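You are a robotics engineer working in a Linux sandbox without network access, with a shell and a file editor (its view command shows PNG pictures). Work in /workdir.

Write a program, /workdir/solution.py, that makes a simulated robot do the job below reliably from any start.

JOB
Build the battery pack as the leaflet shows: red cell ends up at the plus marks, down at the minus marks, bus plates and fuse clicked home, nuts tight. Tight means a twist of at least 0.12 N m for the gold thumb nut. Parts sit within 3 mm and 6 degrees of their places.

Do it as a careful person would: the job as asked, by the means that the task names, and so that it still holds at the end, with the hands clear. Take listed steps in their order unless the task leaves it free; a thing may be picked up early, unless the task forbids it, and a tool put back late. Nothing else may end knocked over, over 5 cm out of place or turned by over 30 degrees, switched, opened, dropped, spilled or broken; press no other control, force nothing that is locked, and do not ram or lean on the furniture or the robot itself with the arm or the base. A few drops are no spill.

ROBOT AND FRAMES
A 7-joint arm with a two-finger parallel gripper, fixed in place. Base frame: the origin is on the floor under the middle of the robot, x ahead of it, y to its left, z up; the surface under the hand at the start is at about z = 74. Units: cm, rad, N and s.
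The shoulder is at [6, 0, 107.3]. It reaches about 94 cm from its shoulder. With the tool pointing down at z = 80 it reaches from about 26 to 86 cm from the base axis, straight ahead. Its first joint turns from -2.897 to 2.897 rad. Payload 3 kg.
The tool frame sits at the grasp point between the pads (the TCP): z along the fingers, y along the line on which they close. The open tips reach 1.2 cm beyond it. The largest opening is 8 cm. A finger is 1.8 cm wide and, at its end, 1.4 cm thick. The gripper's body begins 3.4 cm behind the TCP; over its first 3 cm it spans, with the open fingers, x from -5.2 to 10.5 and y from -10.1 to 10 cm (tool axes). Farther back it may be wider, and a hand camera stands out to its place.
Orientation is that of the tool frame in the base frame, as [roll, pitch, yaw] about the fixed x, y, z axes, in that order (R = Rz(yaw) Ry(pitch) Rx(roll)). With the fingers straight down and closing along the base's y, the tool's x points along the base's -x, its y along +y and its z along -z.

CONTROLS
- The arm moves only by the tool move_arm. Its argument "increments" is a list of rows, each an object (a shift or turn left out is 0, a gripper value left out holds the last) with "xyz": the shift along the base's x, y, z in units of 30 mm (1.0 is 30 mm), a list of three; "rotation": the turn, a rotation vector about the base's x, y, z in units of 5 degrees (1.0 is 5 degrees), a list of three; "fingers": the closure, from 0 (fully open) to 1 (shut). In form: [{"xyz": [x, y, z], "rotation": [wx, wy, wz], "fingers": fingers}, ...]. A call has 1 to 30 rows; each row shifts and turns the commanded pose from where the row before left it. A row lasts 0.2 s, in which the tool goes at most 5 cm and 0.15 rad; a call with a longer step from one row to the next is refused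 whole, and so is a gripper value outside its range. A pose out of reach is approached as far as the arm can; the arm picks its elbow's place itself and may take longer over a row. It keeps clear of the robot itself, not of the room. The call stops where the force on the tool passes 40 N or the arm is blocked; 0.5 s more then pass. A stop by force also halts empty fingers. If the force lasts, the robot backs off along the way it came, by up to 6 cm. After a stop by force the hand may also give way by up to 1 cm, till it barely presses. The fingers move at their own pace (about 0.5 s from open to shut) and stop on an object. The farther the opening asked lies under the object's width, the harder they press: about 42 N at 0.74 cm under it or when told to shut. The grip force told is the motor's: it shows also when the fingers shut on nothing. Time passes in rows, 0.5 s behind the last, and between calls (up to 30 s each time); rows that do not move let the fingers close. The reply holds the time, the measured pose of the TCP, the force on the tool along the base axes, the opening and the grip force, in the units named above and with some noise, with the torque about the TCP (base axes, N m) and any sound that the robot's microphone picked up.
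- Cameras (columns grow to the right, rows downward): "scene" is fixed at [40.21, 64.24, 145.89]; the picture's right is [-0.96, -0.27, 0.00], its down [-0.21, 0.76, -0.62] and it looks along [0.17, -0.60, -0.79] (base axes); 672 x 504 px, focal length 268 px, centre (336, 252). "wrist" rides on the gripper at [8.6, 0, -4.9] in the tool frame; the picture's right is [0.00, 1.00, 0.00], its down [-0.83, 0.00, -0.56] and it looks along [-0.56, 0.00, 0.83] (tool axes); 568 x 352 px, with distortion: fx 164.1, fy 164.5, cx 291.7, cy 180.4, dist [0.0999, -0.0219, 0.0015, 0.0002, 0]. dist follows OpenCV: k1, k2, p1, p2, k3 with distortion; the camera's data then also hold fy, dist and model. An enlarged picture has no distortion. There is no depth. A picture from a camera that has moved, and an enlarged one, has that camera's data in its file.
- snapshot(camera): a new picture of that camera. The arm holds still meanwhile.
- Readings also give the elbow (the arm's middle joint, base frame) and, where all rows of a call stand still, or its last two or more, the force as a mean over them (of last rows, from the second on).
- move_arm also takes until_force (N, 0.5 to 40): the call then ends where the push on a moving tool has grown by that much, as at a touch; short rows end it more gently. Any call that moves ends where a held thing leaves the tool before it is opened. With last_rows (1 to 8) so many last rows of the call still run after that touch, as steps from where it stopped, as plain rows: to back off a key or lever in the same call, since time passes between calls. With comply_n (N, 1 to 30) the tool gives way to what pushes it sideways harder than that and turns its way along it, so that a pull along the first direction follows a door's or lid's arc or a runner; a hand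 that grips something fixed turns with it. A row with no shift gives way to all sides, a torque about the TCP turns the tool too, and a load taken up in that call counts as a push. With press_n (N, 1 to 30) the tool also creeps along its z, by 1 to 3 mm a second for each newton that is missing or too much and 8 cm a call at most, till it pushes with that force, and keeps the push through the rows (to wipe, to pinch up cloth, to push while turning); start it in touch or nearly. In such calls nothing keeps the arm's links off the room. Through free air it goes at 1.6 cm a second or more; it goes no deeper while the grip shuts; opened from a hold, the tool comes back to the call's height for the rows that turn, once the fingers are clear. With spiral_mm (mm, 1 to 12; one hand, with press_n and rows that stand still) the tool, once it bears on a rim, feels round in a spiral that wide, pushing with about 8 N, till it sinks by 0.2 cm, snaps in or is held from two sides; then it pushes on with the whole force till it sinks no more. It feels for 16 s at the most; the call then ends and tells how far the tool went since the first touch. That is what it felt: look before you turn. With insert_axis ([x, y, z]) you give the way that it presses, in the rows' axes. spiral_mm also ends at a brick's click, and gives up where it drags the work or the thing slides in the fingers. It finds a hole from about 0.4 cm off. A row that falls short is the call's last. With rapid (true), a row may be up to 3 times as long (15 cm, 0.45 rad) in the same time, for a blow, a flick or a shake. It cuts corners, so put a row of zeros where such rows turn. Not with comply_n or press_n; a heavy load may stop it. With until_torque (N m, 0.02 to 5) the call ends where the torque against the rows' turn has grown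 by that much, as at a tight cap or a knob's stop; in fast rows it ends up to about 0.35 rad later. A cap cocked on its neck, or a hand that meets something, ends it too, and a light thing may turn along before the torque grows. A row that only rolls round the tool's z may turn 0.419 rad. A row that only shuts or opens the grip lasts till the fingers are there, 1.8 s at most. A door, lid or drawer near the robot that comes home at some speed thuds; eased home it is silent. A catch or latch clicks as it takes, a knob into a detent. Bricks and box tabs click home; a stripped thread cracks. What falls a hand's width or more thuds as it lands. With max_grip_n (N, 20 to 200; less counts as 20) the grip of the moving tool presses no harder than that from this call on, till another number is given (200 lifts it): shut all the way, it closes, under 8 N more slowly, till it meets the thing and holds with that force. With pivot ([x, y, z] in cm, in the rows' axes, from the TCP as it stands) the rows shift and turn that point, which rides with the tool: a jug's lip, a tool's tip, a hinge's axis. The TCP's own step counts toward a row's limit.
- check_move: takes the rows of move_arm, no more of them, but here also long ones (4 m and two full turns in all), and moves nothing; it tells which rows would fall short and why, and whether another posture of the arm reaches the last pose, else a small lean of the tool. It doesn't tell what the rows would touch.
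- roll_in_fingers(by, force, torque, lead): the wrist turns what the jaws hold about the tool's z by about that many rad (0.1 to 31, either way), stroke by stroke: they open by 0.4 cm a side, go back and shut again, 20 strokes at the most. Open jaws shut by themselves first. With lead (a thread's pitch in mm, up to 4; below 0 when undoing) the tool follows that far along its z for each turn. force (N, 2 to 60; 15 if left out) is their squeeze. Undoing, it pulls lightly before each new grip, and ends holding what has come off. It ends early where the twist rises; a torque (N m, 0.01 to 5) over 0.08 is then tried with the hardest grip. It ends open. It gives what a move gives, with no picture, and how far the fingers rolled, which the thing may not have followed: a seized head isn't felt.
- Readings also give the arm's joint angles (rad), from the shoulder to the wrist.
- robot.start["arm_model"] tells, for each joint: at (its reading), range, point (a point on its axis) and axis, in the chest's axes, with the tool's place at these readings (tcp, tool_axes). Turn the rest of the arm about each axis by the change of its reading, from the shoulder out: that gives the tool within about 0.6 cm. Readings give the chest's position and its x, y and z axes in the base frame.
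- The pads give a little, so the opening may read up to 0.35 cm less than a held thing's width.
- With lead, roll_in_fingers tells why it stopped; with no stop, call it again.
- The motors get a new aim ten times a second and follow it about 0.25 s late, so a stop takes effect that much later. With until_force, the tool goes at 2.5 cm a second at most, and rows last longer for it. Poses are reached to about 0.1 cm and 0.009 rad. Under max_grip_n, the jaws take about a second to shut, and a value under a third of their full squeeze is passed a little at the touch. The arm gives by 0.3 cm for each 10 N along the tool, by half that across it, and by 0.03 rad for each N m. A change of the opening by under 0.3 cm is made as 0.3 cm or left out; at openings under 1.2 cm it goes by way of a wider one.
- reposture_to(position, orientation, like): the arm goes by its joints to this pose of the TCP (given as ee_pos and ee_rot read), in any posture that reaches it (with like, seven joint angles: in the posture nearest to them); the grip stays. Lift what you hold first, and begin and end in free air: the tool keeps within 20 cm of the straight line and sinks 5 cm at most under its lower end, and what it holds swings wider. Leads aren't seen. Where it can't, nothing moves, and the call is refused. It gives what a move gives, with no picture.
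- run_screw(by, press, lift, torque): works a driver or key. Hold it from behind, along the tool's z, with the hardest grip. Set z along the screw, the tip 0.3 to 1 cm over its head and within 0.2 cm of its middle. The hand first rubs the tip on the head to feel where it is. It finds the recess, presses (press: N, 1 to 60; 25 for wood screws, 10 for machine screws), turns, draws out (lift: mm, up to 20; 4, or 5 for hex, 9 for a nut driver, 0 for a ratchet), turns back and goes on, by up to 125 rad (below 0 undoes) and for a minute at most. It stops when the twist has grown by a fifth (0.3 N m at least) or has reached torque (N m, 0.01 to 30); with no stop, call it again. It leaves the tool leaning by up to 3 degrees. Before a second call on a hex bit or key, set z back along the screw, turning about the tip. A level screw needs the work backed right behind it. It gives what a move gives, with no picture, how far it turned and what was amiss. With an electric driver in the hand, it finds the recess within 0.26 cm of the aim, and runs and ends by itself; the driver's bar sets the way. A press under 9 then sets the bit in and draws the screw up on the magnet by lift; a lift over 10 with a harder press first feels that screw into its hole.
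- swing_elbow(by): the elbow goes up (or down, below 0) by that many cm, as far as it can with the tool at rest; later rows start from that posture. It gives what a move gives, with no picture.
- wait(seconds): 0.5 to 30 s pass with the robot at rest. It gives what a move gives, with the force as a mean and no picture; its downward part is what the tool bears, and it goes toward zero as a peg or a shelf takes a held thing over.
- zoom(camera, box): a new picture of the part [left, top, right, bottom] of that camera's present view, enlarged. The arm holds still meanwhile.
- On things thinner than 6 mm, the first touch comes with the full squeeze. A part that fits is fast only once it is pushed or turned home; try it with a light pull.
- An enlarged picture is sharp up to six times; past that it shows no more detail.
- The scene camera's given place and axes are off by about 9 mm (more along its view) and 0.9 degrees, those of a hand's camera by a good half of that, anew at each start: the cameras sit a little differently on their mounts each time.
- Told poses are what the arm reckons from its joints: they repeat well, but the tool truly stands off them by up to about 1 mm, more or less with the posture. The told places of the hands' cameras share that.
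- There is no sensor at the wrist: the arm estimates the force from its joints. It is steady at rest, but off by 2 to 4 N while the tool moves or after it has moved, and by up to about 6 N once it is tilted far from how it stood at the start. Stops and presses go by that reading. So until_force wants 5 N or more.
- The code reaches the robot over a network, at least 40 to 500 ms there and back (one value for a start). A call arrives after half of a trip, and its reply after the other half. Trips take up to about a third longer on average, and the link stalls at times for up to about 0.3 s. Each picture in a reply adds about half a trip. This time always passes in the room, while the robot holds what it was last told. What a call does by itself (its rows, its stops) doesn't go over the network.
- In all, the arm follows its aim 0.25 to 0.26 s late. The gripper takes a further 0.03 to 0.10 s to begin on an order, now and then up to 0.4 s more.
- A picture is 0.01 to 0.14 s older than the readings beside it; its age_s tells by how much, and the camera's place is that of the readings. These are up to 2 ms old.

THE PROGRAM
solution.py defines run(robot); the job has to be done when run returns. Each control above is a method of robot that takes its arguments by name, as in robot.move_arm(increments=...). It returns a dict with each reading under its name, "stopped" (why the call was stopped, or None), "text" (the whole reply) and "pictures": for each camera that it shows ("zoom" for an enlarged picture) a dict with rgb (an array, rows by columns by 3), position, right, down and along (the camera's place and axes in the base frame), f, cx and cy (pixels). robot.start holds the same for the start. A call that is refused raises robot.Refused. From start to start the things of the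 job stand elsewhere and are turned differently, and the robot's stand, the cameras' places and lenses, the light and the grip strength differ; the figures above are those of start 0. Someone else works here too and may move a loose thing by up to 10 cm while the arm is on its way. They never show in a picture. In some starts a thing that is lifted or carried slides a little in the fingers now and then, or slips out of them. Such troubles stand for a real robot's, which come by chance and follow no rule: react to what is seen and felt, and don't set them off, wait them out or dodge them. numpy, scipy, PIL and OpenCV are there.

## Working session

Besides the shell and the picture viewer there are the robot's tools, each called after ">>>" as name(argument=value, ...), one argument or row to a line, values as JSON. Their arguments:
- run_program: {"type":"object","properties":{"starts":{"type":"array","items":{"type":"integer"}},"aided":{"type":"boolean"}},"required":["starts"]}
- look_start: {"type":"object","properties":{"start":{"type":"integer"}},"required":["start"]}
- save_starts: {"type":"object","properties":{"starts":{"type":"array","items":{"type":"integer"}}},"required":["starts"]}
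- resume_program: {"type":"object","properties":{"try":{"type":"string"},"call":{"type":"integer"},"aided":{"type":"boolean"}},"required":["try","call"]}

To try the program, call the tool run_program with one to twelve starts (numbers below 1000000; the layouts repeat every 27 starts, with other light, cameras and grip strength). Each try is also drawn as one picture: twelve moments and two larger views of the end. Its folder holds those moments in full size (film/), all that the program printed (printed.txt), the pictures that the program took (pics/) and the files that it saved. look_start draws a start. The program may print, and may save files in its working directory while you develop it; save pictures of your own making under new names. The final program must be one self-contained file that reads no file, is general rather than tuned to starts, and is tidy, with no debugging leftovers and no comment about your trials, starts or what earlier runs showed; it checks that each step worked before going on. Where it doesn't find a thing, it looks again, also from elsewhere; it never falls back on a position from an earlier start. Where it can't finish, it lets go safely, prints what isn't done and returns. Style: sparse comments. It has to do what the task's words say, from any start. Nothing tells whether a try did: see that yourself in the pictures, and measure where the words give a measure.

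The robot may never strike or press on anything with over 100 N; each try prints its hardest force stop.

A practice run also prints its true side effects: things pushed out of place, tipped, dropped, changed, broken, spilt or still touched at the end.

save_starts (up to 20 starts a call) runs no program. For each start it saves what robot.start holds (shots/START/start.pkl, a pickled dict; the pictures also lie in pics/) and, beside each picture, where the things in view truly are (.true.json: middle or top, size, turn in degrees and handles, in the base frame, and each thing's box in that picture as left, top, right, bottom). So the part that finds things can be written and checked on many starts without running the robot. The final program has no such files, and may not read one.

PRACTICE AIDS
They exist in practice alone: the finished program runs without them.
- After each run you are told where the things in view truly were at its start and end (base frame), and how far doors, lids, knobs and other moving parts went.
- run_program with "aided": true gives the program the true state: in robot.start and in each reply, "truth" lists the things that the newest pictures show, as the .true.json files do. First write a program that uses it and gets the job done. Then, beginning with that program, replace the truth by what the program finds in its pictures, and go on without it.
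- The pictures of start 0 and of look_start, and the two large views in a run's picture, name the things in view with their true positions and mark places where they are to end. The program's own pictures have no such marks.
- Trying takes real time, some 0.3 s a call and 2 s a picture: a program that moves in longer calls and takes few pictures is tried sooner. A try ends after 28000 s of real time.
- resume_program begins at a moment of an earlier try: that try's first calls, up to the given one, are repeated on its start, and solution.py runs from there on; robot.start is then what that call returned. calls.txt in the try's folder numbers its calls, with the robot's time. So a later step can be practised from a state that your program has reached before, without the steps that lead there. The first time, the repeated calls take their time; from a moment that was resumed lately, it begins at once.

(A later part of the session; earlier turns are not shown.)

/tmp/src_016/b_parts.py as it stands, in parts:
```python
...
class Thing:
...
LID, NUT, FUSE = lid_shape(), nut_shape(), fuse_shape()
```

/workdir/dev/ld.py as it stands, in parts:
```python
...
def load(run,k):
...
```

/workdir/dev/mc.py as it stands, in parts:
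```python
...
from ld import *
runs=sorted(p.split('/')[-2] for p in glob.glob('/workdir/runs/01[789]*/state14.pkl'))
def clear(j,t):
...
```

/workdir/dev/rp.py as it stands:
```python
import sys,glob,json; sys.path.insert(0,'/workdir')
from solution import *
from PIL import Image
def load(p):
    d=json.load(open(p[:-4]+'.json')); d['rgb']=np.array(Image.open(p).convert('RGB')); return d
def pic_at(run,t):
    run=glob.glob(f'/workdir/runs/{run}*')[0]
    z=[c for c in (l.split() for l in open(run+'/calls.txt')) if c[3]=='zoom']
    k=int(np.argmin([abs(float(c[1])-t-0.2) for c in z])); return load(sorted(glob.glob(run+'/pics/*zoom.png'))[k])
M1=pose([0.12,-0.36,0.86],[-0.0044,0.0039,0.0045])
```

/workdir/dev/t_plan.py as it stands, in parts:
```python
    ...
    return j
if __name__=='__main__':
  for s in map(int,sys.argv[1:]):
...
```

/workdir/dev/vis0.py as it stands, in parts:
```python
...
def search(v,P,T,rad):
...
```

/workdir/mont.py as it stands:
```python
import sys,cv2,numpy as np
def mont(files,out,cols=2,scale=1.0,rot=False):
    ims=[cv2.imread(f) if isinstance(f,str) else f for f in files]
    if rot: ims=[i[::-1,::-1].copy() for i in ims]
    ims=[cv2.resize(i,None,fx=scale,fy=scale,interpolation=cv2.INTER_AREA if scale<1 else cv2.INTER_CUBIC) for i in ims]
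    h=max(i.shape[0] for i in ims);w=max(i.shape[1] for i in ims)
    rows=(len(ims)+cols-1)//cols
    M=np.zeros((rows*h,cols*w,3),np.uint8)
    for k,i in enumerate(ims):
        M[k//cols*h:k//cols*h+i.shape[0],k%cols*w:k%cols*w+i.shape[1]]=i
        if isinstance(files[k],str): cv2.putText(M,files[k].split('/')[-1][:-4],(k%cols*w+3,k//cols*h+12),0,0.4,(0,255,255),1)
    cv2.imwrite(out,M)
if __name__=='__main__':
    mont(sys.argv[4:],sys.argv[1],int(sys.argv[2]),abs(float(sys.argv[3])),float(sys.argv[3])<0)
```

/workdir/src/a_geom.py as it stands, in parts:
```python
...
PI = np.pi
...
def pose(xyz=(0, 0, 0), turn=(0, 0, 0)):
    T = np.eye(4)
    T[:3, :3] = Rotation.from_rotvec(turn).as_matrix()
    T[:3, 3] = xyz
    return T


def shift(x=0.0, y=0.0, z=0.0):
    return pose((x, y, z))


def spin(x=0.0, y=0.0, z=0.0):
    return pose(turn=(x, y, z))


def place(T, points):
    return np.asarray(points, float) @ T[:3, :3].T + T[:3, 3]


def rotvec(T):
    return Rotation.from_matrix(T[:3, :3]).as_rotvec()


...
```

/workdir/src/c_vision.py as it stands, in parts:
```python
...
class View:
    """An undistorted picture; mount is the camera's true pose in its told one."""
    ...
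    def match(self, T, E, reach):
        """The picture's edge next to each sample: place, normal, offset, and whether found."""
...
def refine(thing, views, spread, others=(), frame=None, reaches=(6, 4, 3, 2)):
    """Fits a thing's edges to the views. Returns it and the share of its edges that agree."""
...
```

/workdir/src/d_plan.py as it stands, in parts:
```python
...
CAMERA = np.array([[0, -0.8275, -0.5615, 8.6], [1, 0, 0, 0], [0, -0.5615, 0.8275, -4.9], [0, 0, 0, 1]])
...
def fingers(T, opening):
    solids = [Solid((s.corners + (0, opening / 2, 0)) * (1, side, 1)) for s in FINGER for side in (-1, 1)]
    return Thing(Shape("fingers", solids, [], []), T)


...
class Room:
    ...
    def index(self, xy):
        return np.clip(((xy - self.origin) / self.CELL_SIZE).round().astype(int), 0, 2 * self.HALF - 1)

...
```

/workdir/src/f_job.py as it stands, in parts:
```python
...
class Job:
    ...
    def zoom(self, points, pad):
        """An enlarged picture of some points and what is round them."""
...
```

```bash
cd /workdir && for s in 36 35 62; do echo == $s; sed -n '/slot 14/,$p' runs/019_start$s/log.txt | cut -c1-250 | grep -v "no way\|pack d" | head -60; done
```

```text
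== 36
[1475] slot 14 fuse [1.1, 0.3, -0.0, 2.1, 0.0, 0.8, 0.3] t 1474.9
[1483] relook d094 fuse [62.43, 45.55, 74.46] yaw -44.8 tilt 90.0 d [0.01, 0.07, 0.0] sup 0.71 col 0.88
[1483] plan cost 4.5/7.0 w 2.86 open 4.5 [63.6, 44.4, 75.6] turn -97 lean 47 -> [34.7, 52.9, 87.0] turn 163 lean -43
[1490] near d095 fuse [62.42, 45.5, 74.46] yaw -44.9 tilt 90.0 d [-0.01, -0.05, 0.0] sup 0.83 col 1.00
[1495] held d096 d [0.42, 0.07, 0.33] [1.8, -10.0, 8.2] sup 0.71
[1508] held d097 d [0.03, 0.02, -0.02] [-0.1, 3.5, -0.2] sup 0.79
   [1519] z 88.51 w 2.84 F [1.7, 0.2, 1.6] ['touch']
[1519] blocked 1.26
   [1531] z 87.41 w 2.82 F [1.4, 1.3, 1.1] ['the tool went since the first touch: [0.39, 0.38, -1.1]', 'stopped in row 3: it sank and bears again, or is held from two sides; the commanded pose is now the measured one']
[1531] in 0.16
[1544] part d098 [0.0, -0.0, 0.11] sup 0.28 tilt 0.4 False
[1548] part d099 [0.0, 0.05, 0.33] sup 0.47 tilt 7.6 False
[1555] part d100 [0.03, 0.06, 0.74] sup 0.47 tilt 9.7 False
!!! fuse: it is not in its place
[1561] part d101 [0.0, -0.0, 0.1] sup 0.28 tilt 0.4 False
[1566] part d102 [0.06, 0.04, 0.29] sup 0.49 tilt 6.0 False
[1572] part d103 [0.05, 0.04, 0.74] sup 0.51 tilt 9.7 False
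[1612] survey d104 holder [34.54, 51.52, 74.02] yaw -44.8 tilt 0.0 mount [0.33, 0.38, 0.43] ['jig', 'tray', 'fuse stand', 'leaflet'] ['fuse[21.4, 31.6, 74.5]t90']
[1623] relook d105 fuse [21.69, 31.72, 74.46] yaw -155.6 tilt 90.0 d [-0.05, -0.01, 0.0] sup 0.79 col 1.18
[1623] plan cost 7.5/9.4 w 2.86 open 4.7 [20.1, 31.0, 75.8] turn 110 lean 52 -> [34.8, 53.2, 86.6] turn 164 lean -38
[1629] near d106 fuse [21.73, 31.76, 74.46] yaw -154.9 tilt 90.0 d [0.04, 0.03, 0.0] sup 0.78 col 1.00
[1634] held d107 d [0.38, -0.01, 0.6] [5.6, 6.6, 2.0] sup 0.93
[1642] held d108 d [0.07, -0.09, 0.08] [0.0, 0.0, 0.0] sup 0.75
   [1650] z 88.39 w 2.8 F [1.7, -2.4, 1.1] ['touch']
[1650] blocked 1.16
   [1658] z 86.94 w 2.82 F [2.0, 0.4, 4.0] ['the tool went since the first touch: [0.16, -0.27, -1.44]', 'stopped in row 3: it sank and bears again, or is held from two sides; the commanded pose is now the measured one']
[1658] in -0.29
[1662] pressed -1.49
[1677] part d109 [0.23, -0.0, -0.11] sup 0.42 tilt 0.1 True
[1682] part d110 [-0.05, -0.03, -0.19] sup 0.43 tilt 8.8 True
[1688] part d111 [0.0, -0.11, 0.42] sup 0.37 tilt 0.9 True
!!! fuse: it is not in its place
[1694] part d112 [0.01, 0.0, 0.13] sup 0.26 tilt 2.2 True
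[1699] part d113 [-0.01, 0.0, 0.13] sup 0.45 tilt 0.5 True
[1706] part d114 [0.02, -0.07, 0.51] sup 0.35 tilt 3.1 True
[1746] survey d115 holder [34.54, 51.5, 74.02] yaw -45.1 tilt 0.0 mount [0.33, 0.38, 0.43] ['jig', 'tray', 'fuse stand', 'leaflet'] ['fuse[34.3, 53.3, 84.2]t67']
[1794] survey d116 holder [34.54, 51.5, 74.02] yaw -45.1 tilt 0.0 mount [0.33, 0.38, 0.43] ['jig', 'tray', 'fuse stand', 'leaflet'] ['fuse[34.0, 53.4, 83.6]t108']
[1841] survey d117 holder [34.54, 51.5, 74.02] yaw -45.1 tilt 0.0 mount [0.33, 0.38, 0.43] ['jig', 'tray', 'fuse stand', 'leaflet'] ['fuse[33.9, 53.4, 83.7]t110']
[1889] survey d118 holder [34.54, 51.5, 74.02] yaw -45.1 tilt 0.0 mount [0.33, 0.38, 0.43] ['jig', 'tray', 'fuse stand', 'leaflet'] ['fuse[33.9, 53.4, 83.7]t108']
[1936] survey d119 holder [34.54, 51.5, 74.02] yaw -45.1 tilt 0.0 mount [0.33, 0.38, 0.43] ['jig', 'tray', 'fuse stand', 'leaflet'] ['fuse[34.3, 53.5, 84.0]t67']
[1983] survey d120 holder [34.54, 51.5, 74.02] yaw -45.1 tilt 0.0 mount [0.33, 0.38, 0.43] ['jig', 'tray', 'fuse stand', 'leaflet'] ['fuse[35.2, 51.6, 83.9]t104']
[2030] survey d121 holder [34.54, 51.5, 74.02] yaw -45.1 tilt 0.0 mount [0.33, 0.38, 0.43] ['jig', 'tray', 'fuse stand', 'leaflet'] ['fuse[35.5, 51.1, 84.2]t99']
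!!! Not done: fuse
== 35
[1365] slot 14 fuse [0.1, 0.4, 0.0, 1.9, -0.0, 0.9, 0.1] t 1364.6
[1375] relook d099 fuse [84.28, -16.22, 74.52] yaw -99.7 tilt 90.0 d [-0.11, 0.02, 0.0] sup 0.87 col 1.12
[1375] plan cost 6.0/10.5 w 2.86 open 4.7 [84.0, -17.6, 75.5] turn 122 lean 10 -> [61.9, -12.7, 75.5] turn 103 lean 10
[1381] near d100 fuse [84.32, -16.08, 74.52] yaw -98.0 tilt 90.0 d [0.05, 0.14, 0.0] sup 0.72 col 1.00
!!! fuse: the fingers did not close on the fuse
[1428] survey d101 holder [70.85, 6.99, 74.08] yaw -90.0 tilt 0.0 mount [0.5, 0.29, -0.27] ['jig', 'tray', 'fuse stand', 'leaflet'] ['fuse[84.1, -16.7, 74.5]t90']
[1437] relook d102 fuse [84.13, -16.37, 74.52] yaw -98.5 tilt 90.0 d [-0.02, -0.05, 0.0] sup 0.82 col 1.03
[1437] plan cost 7.4/12.6 w 2.86 open 4.7 [83.9, -18.1, 75.6] turn -114 lean 47 -> [69.7, 8.0, 87.1] turn -7 lean -43
[1444] near d103 fuse [84.09, -16.39, 74.52] yaw -97.4 tilt 90.0 d [-0.03, -0.02, 0.0] sup 0.80 col 1.00
[1449] held d104 d [-0.18, 0.04, 0.04] [-0.0, -1.2, 0.0] sup 0.78
   [1456] z 91.16 w 0.0 F [0.2, -1.2, 1.4] ['heard: thud', 'stopped in row 8: the held thing left the tool; the commanded pose is now the measured one']
!!! fuse: the part left the fingers
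[1462] part d105 [-0.0, 0.0, 0.12] sup 0.26 tilt 0.1 False
[1467] part d106 [0.06, -0.0, 0.43] sup 0.45 tilt 7.7 False
[1473] part d107 [0.05, -0.07, 0.81] sup 0.51 tilt 13.4 False
[1510] survey d108 holder [70.88, 6.95, 74.08] yaw -90.0 tilt 0.0 mount [0.5, 0.29, -0.27] ['jig', 'tray', 'fuse stand', 'leaflet'] ['fuse[80.7, -0.2, 74.5]t90']
[1521] relook d109 fuse [80.34, 0.11, 74.52] yaw -55.9 tilt 90.0 d [-0.11, 0.01, 0.0] sup 0.96 col 1.30
[1521] plan cost 0.6/4.2 w 2.86 open 4.2 [81.1, -1.0, 75.4] turn 125 lean -0 -> [64.9, -16.0, 75.4] turn 105 lean -0
[1526] near d110 fuse [80.34, 0.16, 74.52] yaw -55.6 tilt 90.0 d [0.0, 0.05, 0.0] sup 0.72 col 1.00
[1531] held d111 d [-0.01, 0.03, -0.02] [0.0, 2.0, 0.0] sup 0.71
[1537] held d112 d [-0.21, -0.01, 0.06] [-0.0, -2.8, -0.0] sup 0.93
   [1542] z 75.43 w 2.81 F [-1.3, 1.3, -0.2] ['touch']
[1556] relook d113 fuse [64.92, -14.98, 74.52] yaw -89.2 tilt 90.0 d [-0.0, -0.37, 0.0] sup 0.86 col 1.04
[1556] plan cost 2.5/7.7 w 2.86 open 4.2 [64.9, -16.7, 75.6] turn -73 lean 47 -> [69.8, 8.0, 87.1] turn -7 lean -43
[1562] near d114 fuse [64.96, -14.97, 74.52] yaw -90.0 tilt 90.0 d [0.03, 0.01, 0.0] sup 0.83 col 1.00
[1566] held d115 d [-0.01, 0.04, -0.07] [0.0, -2.8, -0.0] sup 0.90
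[1573] held d116 d [0.06, -0.09, 0.02] [0.0, 1.3, 0.0] sup 0.82
[1579] in 0.66
[1586] part d117 [-0.15, 0.06, -0.05] sup 0.56 tilt 0.2 True
[1591] part d118 [-0.01, 0.08, 0.64] sup 0.98 tilt 1.4 True
   [1607] z 88.17 w 0.0 F [-1.5, 1.8, 4.6] ['heard: snap', 'touch']
[1607] pressed home -0.06
[1612] part d119 [-0.05, 0.08, 0.08] sup 1.00 tilt 0.6 True
!!! The pack is built.
== 62
[1306] slot 14 fuse [0.1, 0.4, 0.0, 1.8, -0.0, 0.9, 0.1] t 1305.9
[1314] relook d088 fuse [84.41, -16.29, 74.53] yaw -100.3 tilt 90.0 d [-0.05, 0.12, 0.0] sup 0.89 col 1.17
[1314] plan cost 5.9/10.5 w 2.86 open 4.7 [84.2, -17.6, 75.6] turn 121 lean 20 -> [55.7, 8.0, 75.6] turn -99 lean 20
[1321] near d089 fuse [84.34, -16.23, 74.53] yaw -98.1 tilt 90.0 d [-0.06, 0.06, 0.0] sup 0.76 col 1.00
!!! fuse: the fingers did not close on the fuse
[1374] survey d090 holder [71.0, 6.9, 74.09] yaw -90.2 tilt 0.0 mount [0.12, 0.34, -1.31] ['jig', 'tray', 'fuse stand', 'leaflet'] ['fuse[84.2, -16.9, 74.5]t90']
[1384] relook d091 fuse [84.28, -16.46, 74.53] yaw -99.1 tilt 90.0 d [0.02, 0.01, 0.0] sup 0.88 col 1.06
[1384] plan cost 7.4/12.5 w 2.86 open 4.7 [84.0, -18.1, 75.7] turn -115 lean 47 -> [69.9, 7.9, 87.1] turn -7 lean -43
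[1393] near d092 fuse [84.15, -16.52, 74.53] yaw -97.7 tilt 90.0 d [-0.12, -0.06, 0.0] sup 0.78 col 1.00
[1398] held d093 d [0.22, -0.08, 0.58] [2.2, 3.3, -3.8] sup 0.75
[1407] held d094 d [0.12, -0.03, -0.09] [-0.0, -0.0, -0.0] sup 0.78
   [1417] z 88.39 w 2.81 F [3.5, 0.4, 3.0] ['touch']
[1417] blocked 1.2
   [1424] z 87.59 w 2.81 F [2.9, 0.6, 3.1] ['the tool went since the first touch: [0.06, -0.29, -0.78]', 'stopped in row 3: it sank and bears again, or is held from two sides; the commanded pose is now the measured one']
[1424] in 0.4
[1433] part d095 [0.16, 0.03, 0.35] sup 0.56 tilt 3.3 True
[1438] part d096 [0.0, -0.12, 0.5] sup 0.95 tilt 3.0 True
   [1456] z 88.26 w 0.0 F [-1.4, -0.8, 5.1] ['heard: snap', 'touch']
[1456] pressed home 0.02
[1461] part d097 [-0.17, -0.11, 0.24] sup 1.00 tilt 1.0 True
!!! The pack is built.
```

```bash
cd /workdir/runs/019_start36 && python3 /workdir/mont.py /tmp/m.png 3 0.9 d094_relook.jpg d095_near.jpg d096_held.jpg d097_held.jpg d098_part.jpg d106_near.jpg d107_held.jpg d108_held.jpg d109_part.jpg
```

```text
(no output)
```

View /tmp/m.png

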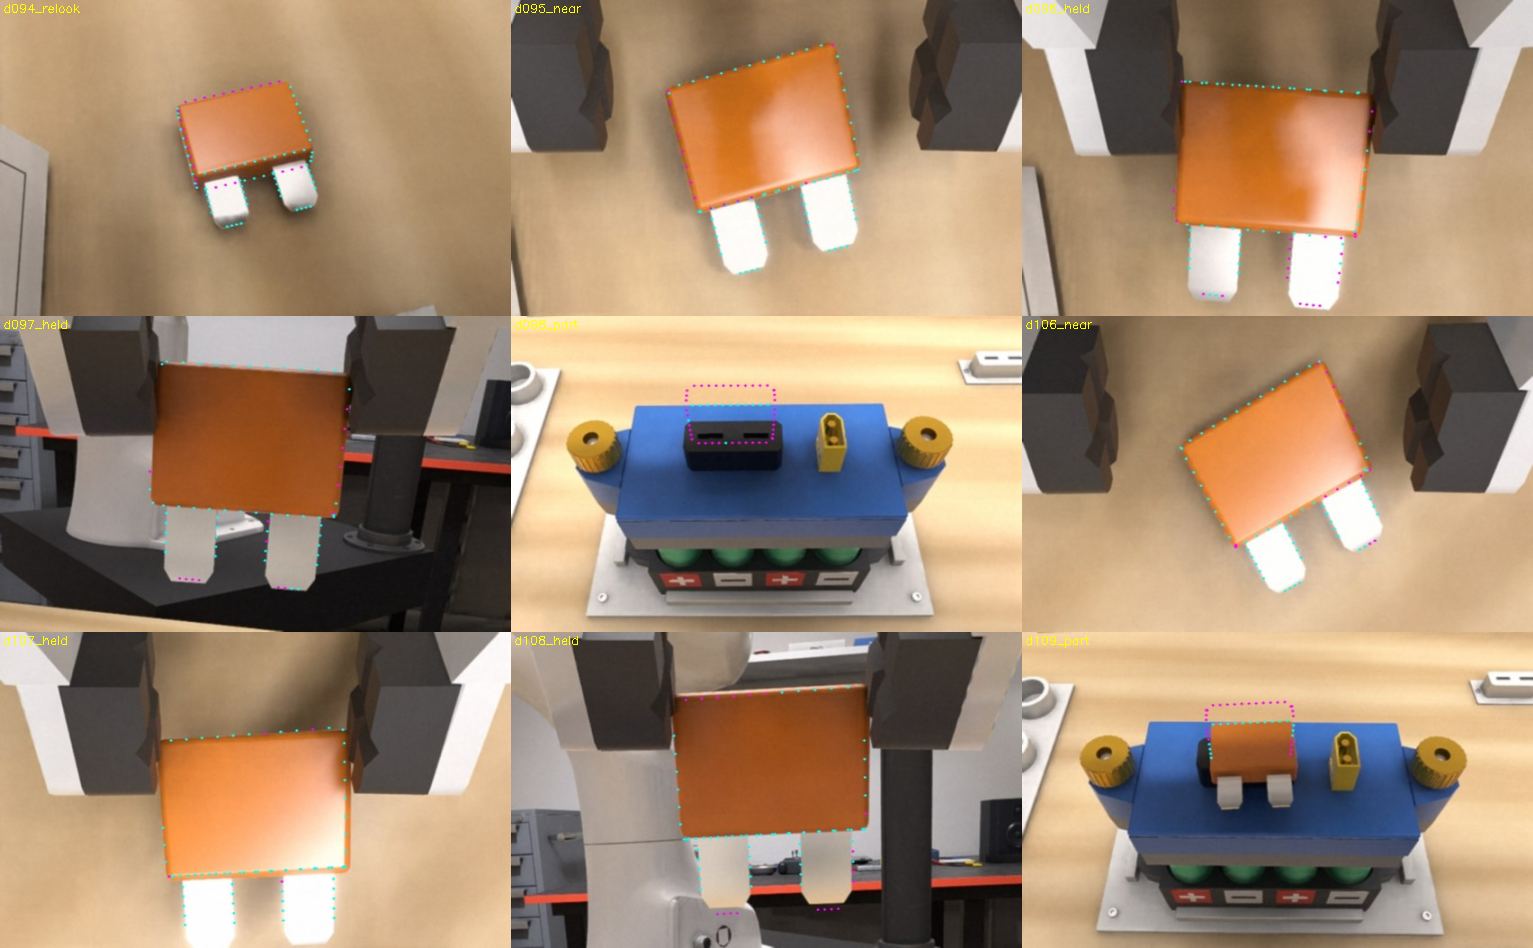

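```bash
cd /workdir && for d in runs/01[6-9]_*; do echo "== $d"; sed -n '/slot 14/,$p' $d/log.txt | grep "plan\|held d\|blocked\|went since\|\] in \|pressed\|!!! fuse" | grep -v "no way" | sed -e 's/, .stopped in row.*//' -e 's/F \[[^]]*\]//' -e 's/the tool went since the first touch/went/' -e 's/^ *\[[0-9]*\] //' -e 's/plan cost/\nP/' -e 's/held d[0-9]* d/H/' -e 's/w 2.86//'| tr '\n' ' ' | sed 's/ P /\n P /g' | cut -c1-330; echo; done
```

```text
== runs/016_start0

 P 1.5/2.6  open 4.2 [64.3, 5.6, 75.5] turn 141 lean -10 -> [54.3, -19.3, 75.5] turn 22 lean -11 H [0.0, 0.01, -0.08] [-0.1, 0.8, -0.2] sup 0.69 H [0.0, 0.05, 0.02] [1.1, 0.0, 1.7] sup 0.68 
 P 2.6/5.3  open 4.2 [54.6, -19.3, 75.6] turn 24 lean 30 -> [54.7, 13.0, 87.1] turn -15 lean -60 H [-0.01, 0.07, -0.01] [0.1, 2.5, -0.2] sup 0.84 H [0.03, 0.0, -0.04] [0.4, 2.1, -0.0] sup 0.65 blocked 1.2 z 87.44 w 2.82  ['out of reach, approached as far as the arm can: row 3 (row 3: joint 2, 5 at its end (1 is at the shoulder);

== runs/016_start5

 P 2.4/5.1  open 4.2 [60.9, 48.5, 75.6] turn 168 lean 30 -> [40.2, 44.4, 87.0] turn -8 lean -61 H [-0.11, 0.02, -0.04] [-0.1, -1.7, 0.0] sup 0.72 !!! fuse: the arm fell short 
 P 2.6/4.8  open 4.2 [25.4, 37.3, 75.7] turn 162 lean 47 -> [40.2, 44.4, 87.1] turn -7 lean -42 H [-0.06, -0.01, -0.06] [-0.1, -1.5, 0.3] sup 0.86 H [0.03, 0.09, 0.02] [-0.1, 0.3, -0.2] sup 0.94 blocked 0.94 z 87.12 w 2.84  ['went: [-0.06, 0.31, -0.35]' in 0.52 pressed home -0.04 

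== runs/016_start8

== runs/016_start9

 P 4.4/6.9  open 4.5 [63.7, 44.4, 75.6] turn -97 lean 40 -> [33.2, 51.5, 87.1] turn -18 lean -51 H [0.24, 0.01, 0.11] [0.8, 4.1, -0.7] sup 0.86 H [0.01, -0.03, 0.37] [-0.7, -11.5, 0.7] sup 0.97 in 0.65 pressed home -0.03 

== runs/017_start10

 P 4.2/9.0 w 3.3 open 4.6 [68.6, 42.1, 75.3] turn 53 lean -0 -> [27.7, 44.0, 75.3] turn -19 lean -0 H [0.11, -0.03, -0.36] [-0.0, -4.6, 0.0] sup 0.67 H [-0.01, -0.02, 0.02] [0.0, -1.3, -0.0] sup 0.61 
 P 3.5/6.1  open 4.2 [26.8, 44.9, 75.8] turn 71 lean 52 -> [45.5, 49.6, 86.6] turn 173 lean -38 H [0.08, 0.07, -0.05] [0.0, 0.5, -0.0] sup 0.93 H [-0.09, 0.02, -0.04] [0.0, -2.0, 0.0] sup 0.88 in 0.64 pressed 0.07 

== runs/017_start13

 P 0.5/4.2  open 4.2 [62.0, 48.1, 75.3] turn 132 lean -0 -> [62.7, 22.4, 75.3] turn 113 lean -0 H [0.0, 0.06, -0.03] [-0.0, 0.3, -0.0] sup 0.70 H [-0.0, 0.01, 0.08] [-0.0, -0.3, -0.0] sup 0.63 
 P 3.5/6.1  open 4.2 [62.5, 22.5, 75.8] turn 115 lean 52 -> [45.6, 49.7, 86.6] turn 173 lean -38 H [-0.01, 0.09, -0.06] [-0.0, -2.4, 0.0] sup 0.85 H [-0.05, -0.01, -0.03] [-0.0, -1.0, -0.0] sup 0.86 in 0.73 pressed 0.05 

== runs/017_start29

 P 3.1/6.0  open 4.2 [68.7, -23.6, 75.6] turn -4 lean 30 -> [57.1, 3.0, 87.1] turn 176 lean -60 H [-0.01, 0.07, 0.0] [0.0, 2.5, -0.0] sup 0.77 H [-0.11, -0.09, 0.03] [0.0, -1.6, 0.0] sup 0.76 in 0.64 pressed home -0.02 

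== runs/017_start30

 P 0.5/4.2  open 4.2 [55.8, 48.7, 75.3] turn 101 lean -0 -> [57.0, 22.4, 75.3] turn 20 lean -0 H [0.01, -0.05, -0.07] [-0.0, 0.8, -0.0] sup 0.72 H [-0.0, 0.05, -0.03] [0.0, -0.3, 0.0] sup 0.67 
 P 2.4/4.8  open 4.2 [57.3, 22.7, 75.6] turn 21 lean 47 -> [38.4, 49.5, 87.0] turn 167 lean -43 H [0.03, 0.01, -0.03] [-0.0, -1.9, 0.0] sup 0.90 H [0.01, 0.03, 0.01] [0.0, 0.1, 0.0] sup 0.87 in 0.68 pressed home -0.02 

== runs/017_start6

 P 2.5/6.9  open 4.2 [55.5, 56.2, 75.5] turn 169 lean -10 -> [43.7, 35.1, 75.5] turn 92 lean -10 H [0.0, -0.0, -0.05] [0.0, -0.4, 0.0] sup 0.88 H [-0.31, -0.0, 0.17] [-0.0, -0.8, -0.0] sup 0.93 
 P 3.6/7.3  open 4.2 [44.3, 34.6, 75.8] turn -86 lean 52 -> [43.6, 54.9, 86.6] turn -11 lean -38 H [0.02, 0.04, -0.09] [-0.0, -2.6, 0.0] sup 0.90 H [-0.11, -0.03, -0.0] [0.0, -4.7, 0.0] sup 0.91 blocked 1.26 z 87.33 w 2.82  ['went: [-0.04, 0.08, -0.61]' in 0.66 pressed 0.43 pressed home -0.03 

== runs/017_start8

 P 4.3/8.3  open 4.5 [84.1, -17.6, 75.5] turn 108 lean 20 -> [61.9, -14.0, 75.5] turn -76 lean 20 H [0.69, -0.21, -0.62] [-0.0, 7.5, 0.0] sup 0.37 H [-0.27, -0.16, -0.1] [0.0, 29.3, -0.0] sup 0.40 !!! fuse: can't make out the fuse in the fingers 
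 P 2.2/8.3  open 4.2 [62.0, -13.8, 75.6] turn 97 lean 40 -> [69.7, 7.9, 87.0] turn -7 lean -50 H [0.03, -0.02, -0.1] [0.0, -2.5, -0.0] sup 0.66 H [-0.26, -0.04, 0.13] [-0.0, 0.5, -0.0] sup 0.81 blocked 1.24 z 86.96   ['went: [0.27, 0.0, -0.75]' in 0.49 pressed home -0.03 

== runs/018_start11

 P 5.1/8.7 w 3.3 open 4.6 [72.8, -0.5, 75.5] turn 24 lean 10 -> [50.1, -11.2, 75.5] turn 14 lean 10 H [0.15, -0.01, -0.28] [0.0, 4.7, -0.0] sup 0.76 H [-0.0, -0.0, 0.01] [-0.0, -0.0, 0.0] sup 0.76 
 P 2.2/4.8  open 4.2 [50.1, -9.8, 75.6] turn 103 lean 40 -> [57.2, 18.0, 87.1] turn 160 lean -50 H [0.03, -0.01, -0.03] [0.7, 4.8, 2.1] sup 0.87 H [0.03, 0.04, 0.05] [0.0, -0.9, 0.0] sup 0.76 blocked 1.23 z 87.14 w 2.83  ['went: [0.12, -0.05, -0.69]' in 0.52 pressed home -0.02 

== runs/018_start12

 P 3.3/7.0  open 4.2 [50.2, 55.6, 75.9] turn -108 lean 40 -> [35.0, 53.3, 87.1] turn 163 lean -50 H [-0.14, -0.01, 0.1] [-0.0, -5.2, 0.0] sup 0.82 H [0.08, 0.0, 0.02] [0.0, 0.3, 0.0] sup 0.82 blocked 1.1 z 87.18 w 2.82  ['went: [-0.2, -0.15, -0.72]' in 0.38 pressed home -0.07 

== runs/018_start33

== runs/018_start35

== runs/018_start40

 P 0.5/4.7  open 4.2 [61.9, 48.3, 75.4] turn 132 lean -0 -> [33.7, 38.0, 75.4] turn 80 lean -0 H [0.01, -0.02, -0.02] [0.0, 0.5, -0.0] sup 0.84 H [0.0, -0.02, -0.03] [-0.0, 0.4, -0.0] sup 0.81 
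 P 3.5/6.2  open 4.2 [33.4, 38.3, 75.8] turn 80 lean 52 -> [45.6, 49.7, 86.6] turn 173 lean -38 H [0.05, -0.04, -0.12] [0.0, -3.4, -0.0] sup 0.95 H [0.04, 0.05, 0.06] [-0.0, 0.0, -0.0] sup 0.87 blocked 1.28 z 87.27 w 2.81  ['went: [0.02, -0.1, -0.7]' in 0.55 pressed -0.02 

== runs/018_start7

 P 0.3/4.4  open 4.2 [69.9, 5.2, 75.3] turn 31 lean -0 -> [51.0, -19.5, 75.3] turn 23 lean -0 H [0.02, -0.01, -0.09] [-0.0, 1.2, 0.0] sup 0.74 H [-0.01, -0.0, -0.0] [0.0, -0.6, 0.0] sup 0.75 
 P 2.2/4.8  open 4.2 [51.4, -19.5, 75.6] turn 22 lean 40 -> [57.2, 12.9, 87.0] turn 165 lean -50 H [0.04, -0.01, 0.05] [-0.0, 3.6, 0.0] sup 0.80 H [0.01, 0.11, 0.04] [-0.0, -1.1, -0.0] sup 0.81 in 0.63 pressed home 0.01 

== runs/019_start33

 P 2.5/8.1  open 4.2 [55.4, 56.2, 75.5] turn 170 lean -10 -> [67.0, 38.4, 75.5] turn -78 lean -10 H [-0.0, 0.0, -0.05] [0.0, 0.3, 0.0] sup 0.83 H [-0.25, 0.0, 0.22] [0.0, -1.2, 0.0] sup 1.00 
 P 2.4/7.2  open 4.2 [66.6, 38.9, 75.6] turn 101 lean 47 -> [43.8, 55.1, 87.1] turn -11 lean -43 H [-0.21, -0.03, 0.18] [-0.0, -0.5, 0.0] sup 0.83 H [0.03, 0.08, 0.02] [-0.0, 0.2, -0.0] sup 0.85 blocked 1.21 z 87.18 w 2.82  ['went: [0.05, 0.12, -0.72]' in 0.51 pressed home -0.03 

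== runs/019_start35

 P 6.0/10.5  open 4.7 [84.0, -17.6, 75.5] turn 122 lean 10 -> [61.9, -12.7, 75.5] turn 103 lean 10 !!! fuse: the fingers did not close on the fuse 
 P 7.4/12.6  open 4.7 [83.9, -18.1, 75.6] turn -114 lean 47 -> [69.7, 8.0, 87.1] turn -7 lean -43 H [-0.18, 0.04, 0.04] [-0.0, -1.2, 0.0] sup 0.78 !!! fuse: the part left the fingers 
 P 0.6/4.2  open 4.2 [81.1, -1.0, 75.4] turn 125 lean -0 -> [64.9, -16.0, 75.4] turn 105 lean -0 H [-0.01, 0.03, -0.02] [0.0, 2.0, 0.0] sup 0.71 H [-0.21, -0.01, 0.06] [-0.0, -2.8, -0.0] sup 0.93 
 P 2.5/7.7  open 4.2 [64.9, -16.7, 75.6] turn -73 lean 47 -> [69.8, 8.0, 87.1] turn -7 lean -43 H [-0.01, 0.04, -0.07] [0.0, -2.8, -0.0] sup 0.90 H [0.06, -0.09, 0.02] [0.0, 1.3, 0.0] sup 0.82 in 0.66 pressed home -0.06 

== runs/019_start36

 P 4.5/7.0  open 4.5 [63.6, 44.4, 75.6] turn -97 lean 47 -> [34.7, 52.9, 87.0] turn 163 lean -43 H [0.42, 0.07, 0.33] [1.8, -10.0, 8.2] sup 0.71 H [0.03, 0.02, -0.02] [-0.1, 3.5, -0.2] sup 0.79 blocked 1.26 z 87.41 w 2.82  ['went: [0.39, 0.38, -1.1]' in 0.16 !!! fuse: it is not in its place 
 P 7.5/9.4  open 4.7 [20.1, 31.0, 75.8] turn 110 lean 52 -> [34.8, 53.2, 86.6] turn 164 lean -38 H [0.38, -0.01, 0.6] [5.6, 6.6, 2.0] sup 0.93 H [0.07, -0.09, 0.08] [0.0, 0.0, 0.0] sup 0.75 blocked 1.16 z 86.94 w 2.82  ['went: [0.16, -0.27, -1.44]' in -0.29 pressed -1.49 !!! fuse: it is not in its place 

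== runs/019_start62

 P 5.9/10.5  open 4.7 [84.2, -17.6, 75.6] turn 121 lean 20 -> [55.7, 8.0, 75.6] turn -99 lean 20 !!! fuse: the fingers did not close on the fuse 
 P 7.4/12.5  open 4.7 [84.0, -18.1, 75.7] turn -115 lean 47 -> [69.9, 7.9, 87.1] turn -7 lean -43 H [0.22, -0.08, 0.58] [2.2, 3.3, -3.8] sup 0.75 H [0.12, -0.03, -0.09] [-0.0, -0.0, -0.0] sup 0.78 blocked 1.2 z 87.59 w 2.81  ['went: [0.06, -0.29, -0.78]' in 0.4 pressed home 0.02 
```

```bash
cd /workdir/runs && f() { sed -n '/slot 14/,$p' $1/log.txt | grep -o "held d[0-9]*" | tail -2 | sed "s#held #$1/#; s#\$#_held.jpg#"; }; python3 /workdir/mont.py /tmp/m.png 3 1.1 $(f 019_start33; f 018_start7; f 018_start40; f 017_start6; f 018_start11 | tail -1)
```

```text
(no output)
```

View /tmp/m.png

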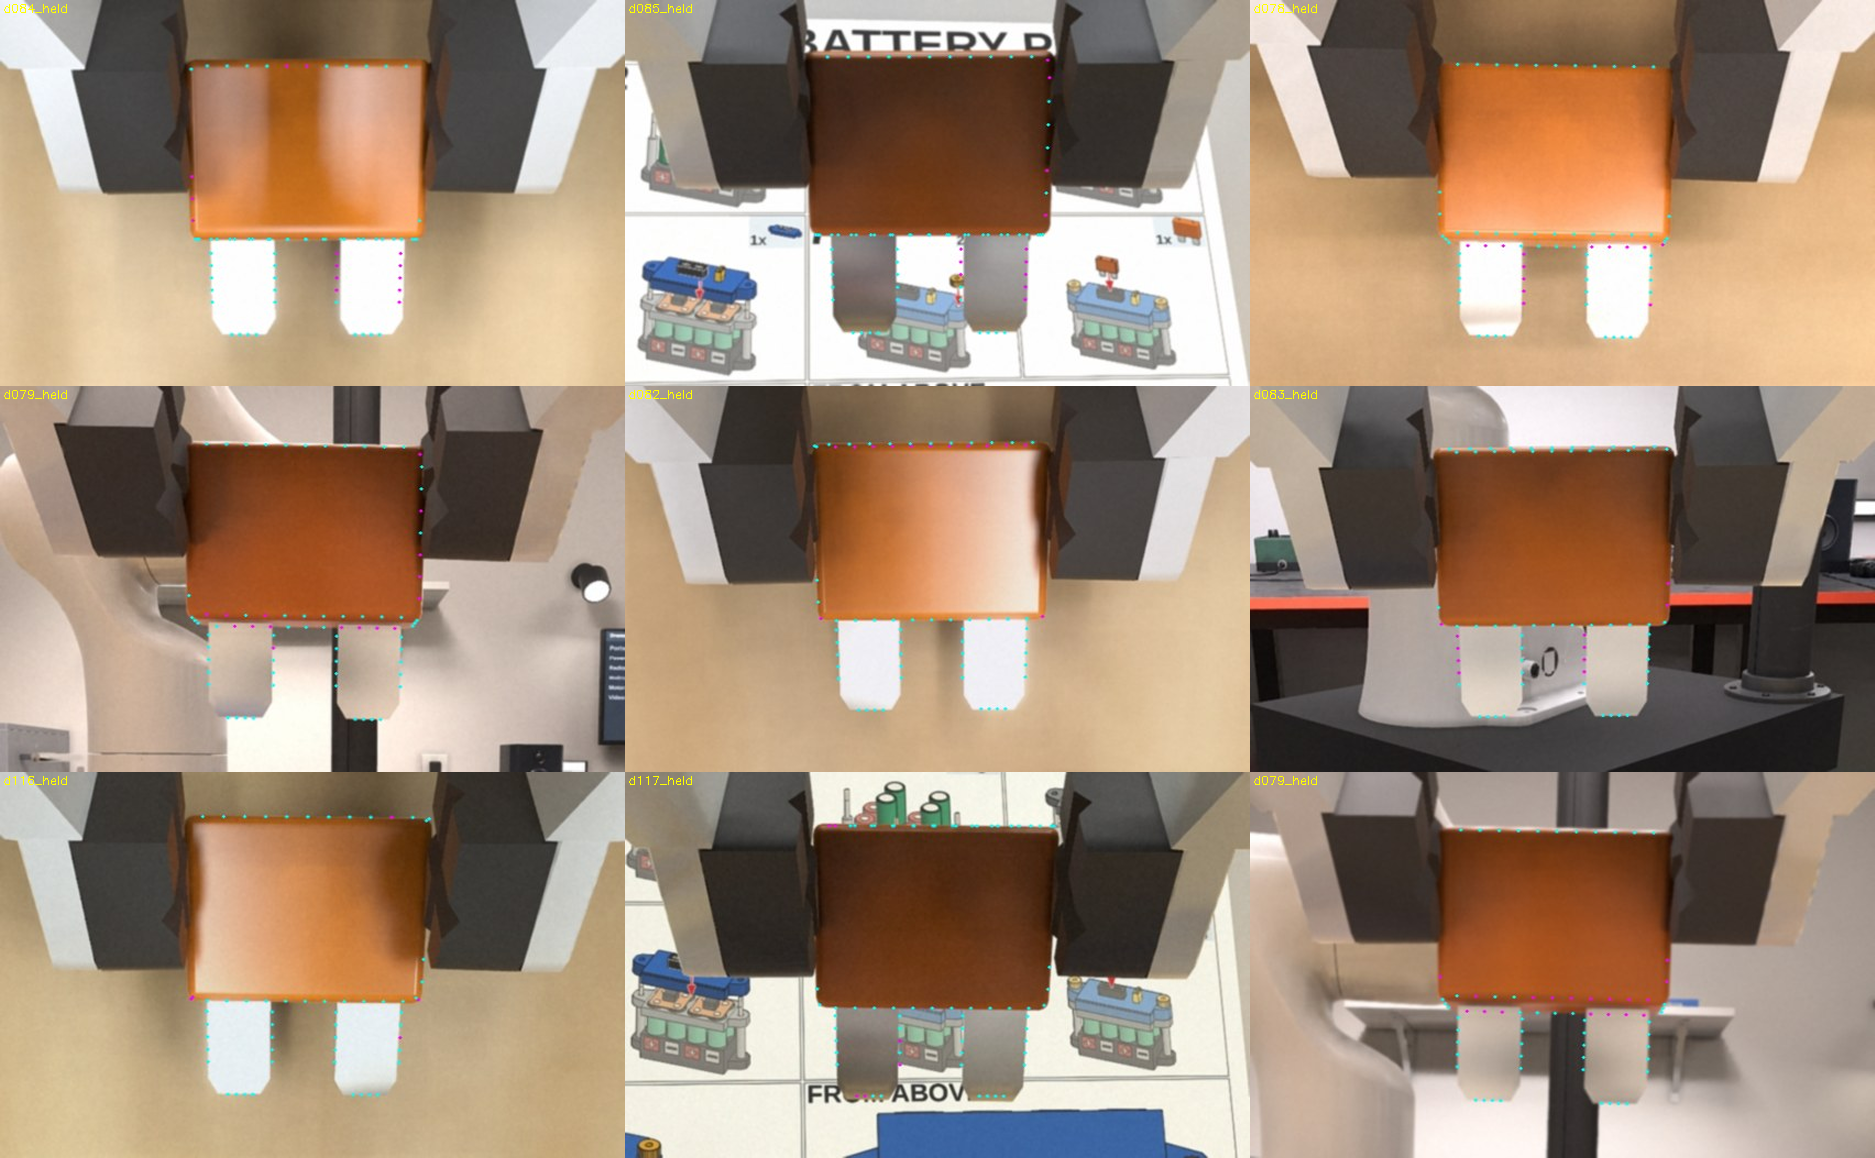

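```bash
cd /workdir && cat > dev/t_fuse.py <<'E'
import re,glob,json
from ld import *
from rp import load as loadpic
print=S._b.print
def cases():
  out=[]
  for d in sorted(glob.glob('/workdir/runs/0[12]*/state14.pkl')):
    d=d[:-12]; L=open(d+'/log.txt').read(); L=L[L.index('slot 14'):].splitlines()
    z=[c for c in (l.split() for l in open(d+'/calls.txt')) if c[3]=='zoom']; files=sorted(glob.glob(d+'/pics/*zoom.png'))
    if len(files)!=len(z): continue
    pic=lambda t: loadpic(files[int(np.argmin([abs(float(c[1])-t-0.2) for c in z]))])
    st=pickle.load(open(d+'/state14.pkl','rb'))
    for i,l in enumerate(L):
        m=re.search(r'plan cost .* w 2.86 open 4.2 .* lean (\d+) -> \[.*, (8\d\.\d)\]',l)
        if not m or 'held' not in L[i+3]: continue
        r=re.search(r'fuse \[(.*?)\] yaw (\S+)',L[i-1]); xyz=np.array(eval(r.group(1))); yaw=np.radians(float(r.group(2)))
        F=pose(xyz,(0,0,yaw+PI/2))@spin(x=PI/2)
        t=[float(re.match(r'\[(\d+)\]',x).group(1)) for x in L[i+2:i+4]]
        V=[View(pic(x),st['wood'],st['mount']) for x in t]; Ts=[v.told@inv(CAMERA) for v in V]
        G=shift(z=-2.2)@Ts[0]; held=inv(G)@F; held[1,3]=0
        went=re.search(r'first touch: (\[.*?\])',' '.join(L[i:i+8]))
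        out.append((d[14:],int(m.group(1)),V,Ts,held,went and went.group(1)))
  return out
if __name__=='__main__':
  for name,lean,V,Ts,held,went in cases():
    o=f'{name:12} L{lean} '
    for v,T in zip(V,Ts):
        th=Thing(FUSE,T@held); hand=[fingers(T,3.0)]
        a,sa=refine(th,[v],(0.1,0,0.1,0,0.02,0),hand,th.T,(9,6,4,3,2))
        b,sb=refine(a,[v],(0.1,0.1,0.1,0.03,0.02,0),hand,a.T,(4,3,2))
        tip=lambda t: place(inv(th.T),place(t.T,(0,0,-1.25)))*(1,np.sign(place(inv(th.T),v.eye)[1]),1)
        o+=f'| A {sa:.2f} B {sb:.2f} tip {(tip(b)+(0,0,1.25)).round(2)} tilt {np.degrees(rotvec(inv(th.T)@b.T)[0])*np.sign(place(inv(th.T),v.eye)[1]):.1f} '
    print(o,went)
E
cd /tmp && python3 /workdir/dev/t_fuse.py
```

```text
016_start0   L30 | A 0.70 B 0.84 tip [0.02 0.05 0.05] tilt 2.3 | A 0.63 B 0.62 tip [ 0.02 -0.06 -0.  ] tilt -0.2  [-0.15, -0.12, -0.27]
016_start5   L47 | A 0.82 B 0.82 tip [ 0.04 -0.03  0.12] tilt -2.3 | A 0.75 B 0.81 tip [ 0.04 -0.06  0.12] tilt -2.5  [-0.06, 0.31, -0.35]
017_start10  L52 | A 0.83 B 0.81 tip [ 0.02  0.11 -0.04] tilt -0.4 | A 0.92 B 0.92 tip [ 0.03 -0.01 -0.04] tilt -0.4  None
017_start13  L52 | A 0.00 B 0.00 tip [0. 0. 0.] tilt 0.0 | A 0.00 B 0.00 tip [-0.  0. -0.] tilt -0.0  None
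017_start29  L30 | A 0.77 B 0.79 tip [-0.    0.05  0.04] tilt 2.4 | A 0.76 B 0.77 tip [-0.   -0.04  0.04] tilt -0.1  None
017_start30  L47 | A 0.73 B 0.84 tip [ 0.03  0.07 -0.01] tilt -2.0 | A 0.76 B 0.86 tip [ 0.01 -0.05 -0.01] tilt -2.1  None
017_start6   L52 | A 0.00 B 0.00 tip [0. 0. 0.] tilt 0.0 | A 0.00 B 0.00 tip [-0.  0.  0.] tilt 0.0  [-0.04, 0.08, -0.61]
017_start8   L40 | A 0.00 B 0.00 tip [0. 0. 0.] tilt -0.0 | A 0.00 B 0.00 tip [ 0. -0.  0.] tilt -0.0  [0.27, 0.0, -0.75]
018_start11  L40 | A 0.65 B 0.83 tip [0.05 0.21 0.01] tilt 4.7 | A 0.72 B 0.71 tip [ 0.06 -0.   -0.03] tilt -0.8  [0.12, -0.05, -0.69]
018_start12  L40 | A 0.60 B 0.70 tip [-0.04 -0.26  0.04] tilt -5.3 | A 0.82 B 0.83 tip [-0.03 -0.22  0.03] tilt -5.1  [-0.2, -0.15, -0.72]
018_start40  L52 | A 0.84 B 0.92 tip [ 0.03 -0.01  0.02] tilt -3.2 | A 0.77 B 0.85 tip [ 0.03 -0.15 -0.  ] tilt -1.9  [0.02, -0.1, -0.7]
018_start7   L40 | A 0.72 B 0.88 tip [ 0.06  0.13 -0.02] tilt 4.0 | A 0.83 B 0.82 tip [ 0.06 -0.11 -0.04] tilt -4.3  None
019_start33  L47 | A 0.76 B 0.84 tip [0.   0.13 0.05] tilt -0.1 | A 0.64 B 0.81 tip [-0.   -0.17  0.05] tilt -0.2  [0.05, 0.12, -0.72]
019_start35  L47 | A 0.82 B 0.92 tip [ 0.07  0.03 -0.02] tilt -1.5 | A 0.72 B 0.75 tip [ 0.07  0.07 -0.03] tilt -1.6  None
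```

```bash
cd /workdir && cat > dev/stat.py <<'E'
import re,glob,sys,collections,numpy as np
I=collections.defaultdict(list); B=collections.defaultdict(list)
for d in sorted(sum((glob.glob(f'/workdir/runs/{a}*') for a in sys.argv[1:]),[])):
    k=None; H=[]
    for l in open(d+'/log.txt'):
        m=re.search(r'\] slot \d+ (\S+ ?\S*)',l)
        if m: k=m.group(1).split()[0].replace('red-up','cell').replace('red-down','cell')
        if ' plan ' in l: H=[]
        m=re.search(r'held d\d+ d (\[.*?\]) (\[.*?\])',l)
        if m: H.append(np.r_[eval(m.group(1)),eval(m.group(2))[1]])
        m=re.search(r'\] in (\S+)',l)
        if m: I[k].append(float(m.group(1)))
        m=re.search(r'blocked (\S+)',l)
        if m: B[k].append([d[14:],m.group(1),np.sum(H,0).round(2).tolist()])
        m=re.search(r"first touch: (\[.*?\])', 'stopped in row \d+: (.{22})",l)
        if m: B[k][-1]+= [m.group(1),m.group(2)]
for k in I:
    print(k,len(I[k]),np.percentile(I[k],(0,10,50,90,100)).round(2),'blocked',len(B[k]))
    if k!='fuse':
        for b in B[k]: print('   ',*b)
E
python3 dev/stat.py 017 018 019; grep -n "fingers\": 1\|'fingers': 1" runs/019_start62/calls.txt | tail -3; tail -5 runs/019_start62/calls.txt
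```

```text
cell 122 [-0.06  0.02  0.52  1.9   1.93] blocked 0
spacer 15 [0.   0.   0.04 0.11 0.13] blocked 1
    019_start36 2.44 [0.0, 0.05, -0.02, 0.2] [-0.31, 0.04, 0.0] it sank and bears agai
bus 29 [0.12 0.14 0.22 0.26 0.28] blocked 2
    017_start10 0.66 [-0.03, -0.05, -0.04, -2.2]
    019_start33 0.71 [0.03, 0.02, -0.23, 2.3] [0.01, -0.28, 0.03] it sank and bears agai
lid 14 [-0.05 -0.03  0.02  0.05  0.07] blocked 4
    017_start10 0.53 [-0.13, -0.02, -0.09, 0.0] [-0.29, -0.07, 0.01] it sank and bears agai
    017_start10 1.28 [-0.13, -0.03, 0.43, -0.1] [0.03, -0.01, -1.17] it sank and bears agai
    017_start29 2.65 [-0.08, -0.05, 0.02, 0.3] [0.03, -0.27, 0.05] it sank and bears agai
    017_start6 2.61 [-0.04, -0.08, -0.03, 0.2] [-0.03, -0.13, -1.3] it sank and bears agai
nut 28 [0.24 0.42 0.5  0.55 0.58] blocked 3
    017_start10 0.97 [-0.03, -0.03, -0.11, -0.4]
    018_start12 0.85 [-0.03, 0.04, -0.09, 0.2]
    019_start62 0.96 [-0.02, 0.06, -0.07, 0.3]
fuse 15 [-0.29  0.25  0.55  0.67  0.73] blocked 9
716 1457.4 s move_arm
717 1458.9 s move_arm
718 1459.2 s check_move
719 1461.2 s move_arm
720 1461.5 s zoom
```

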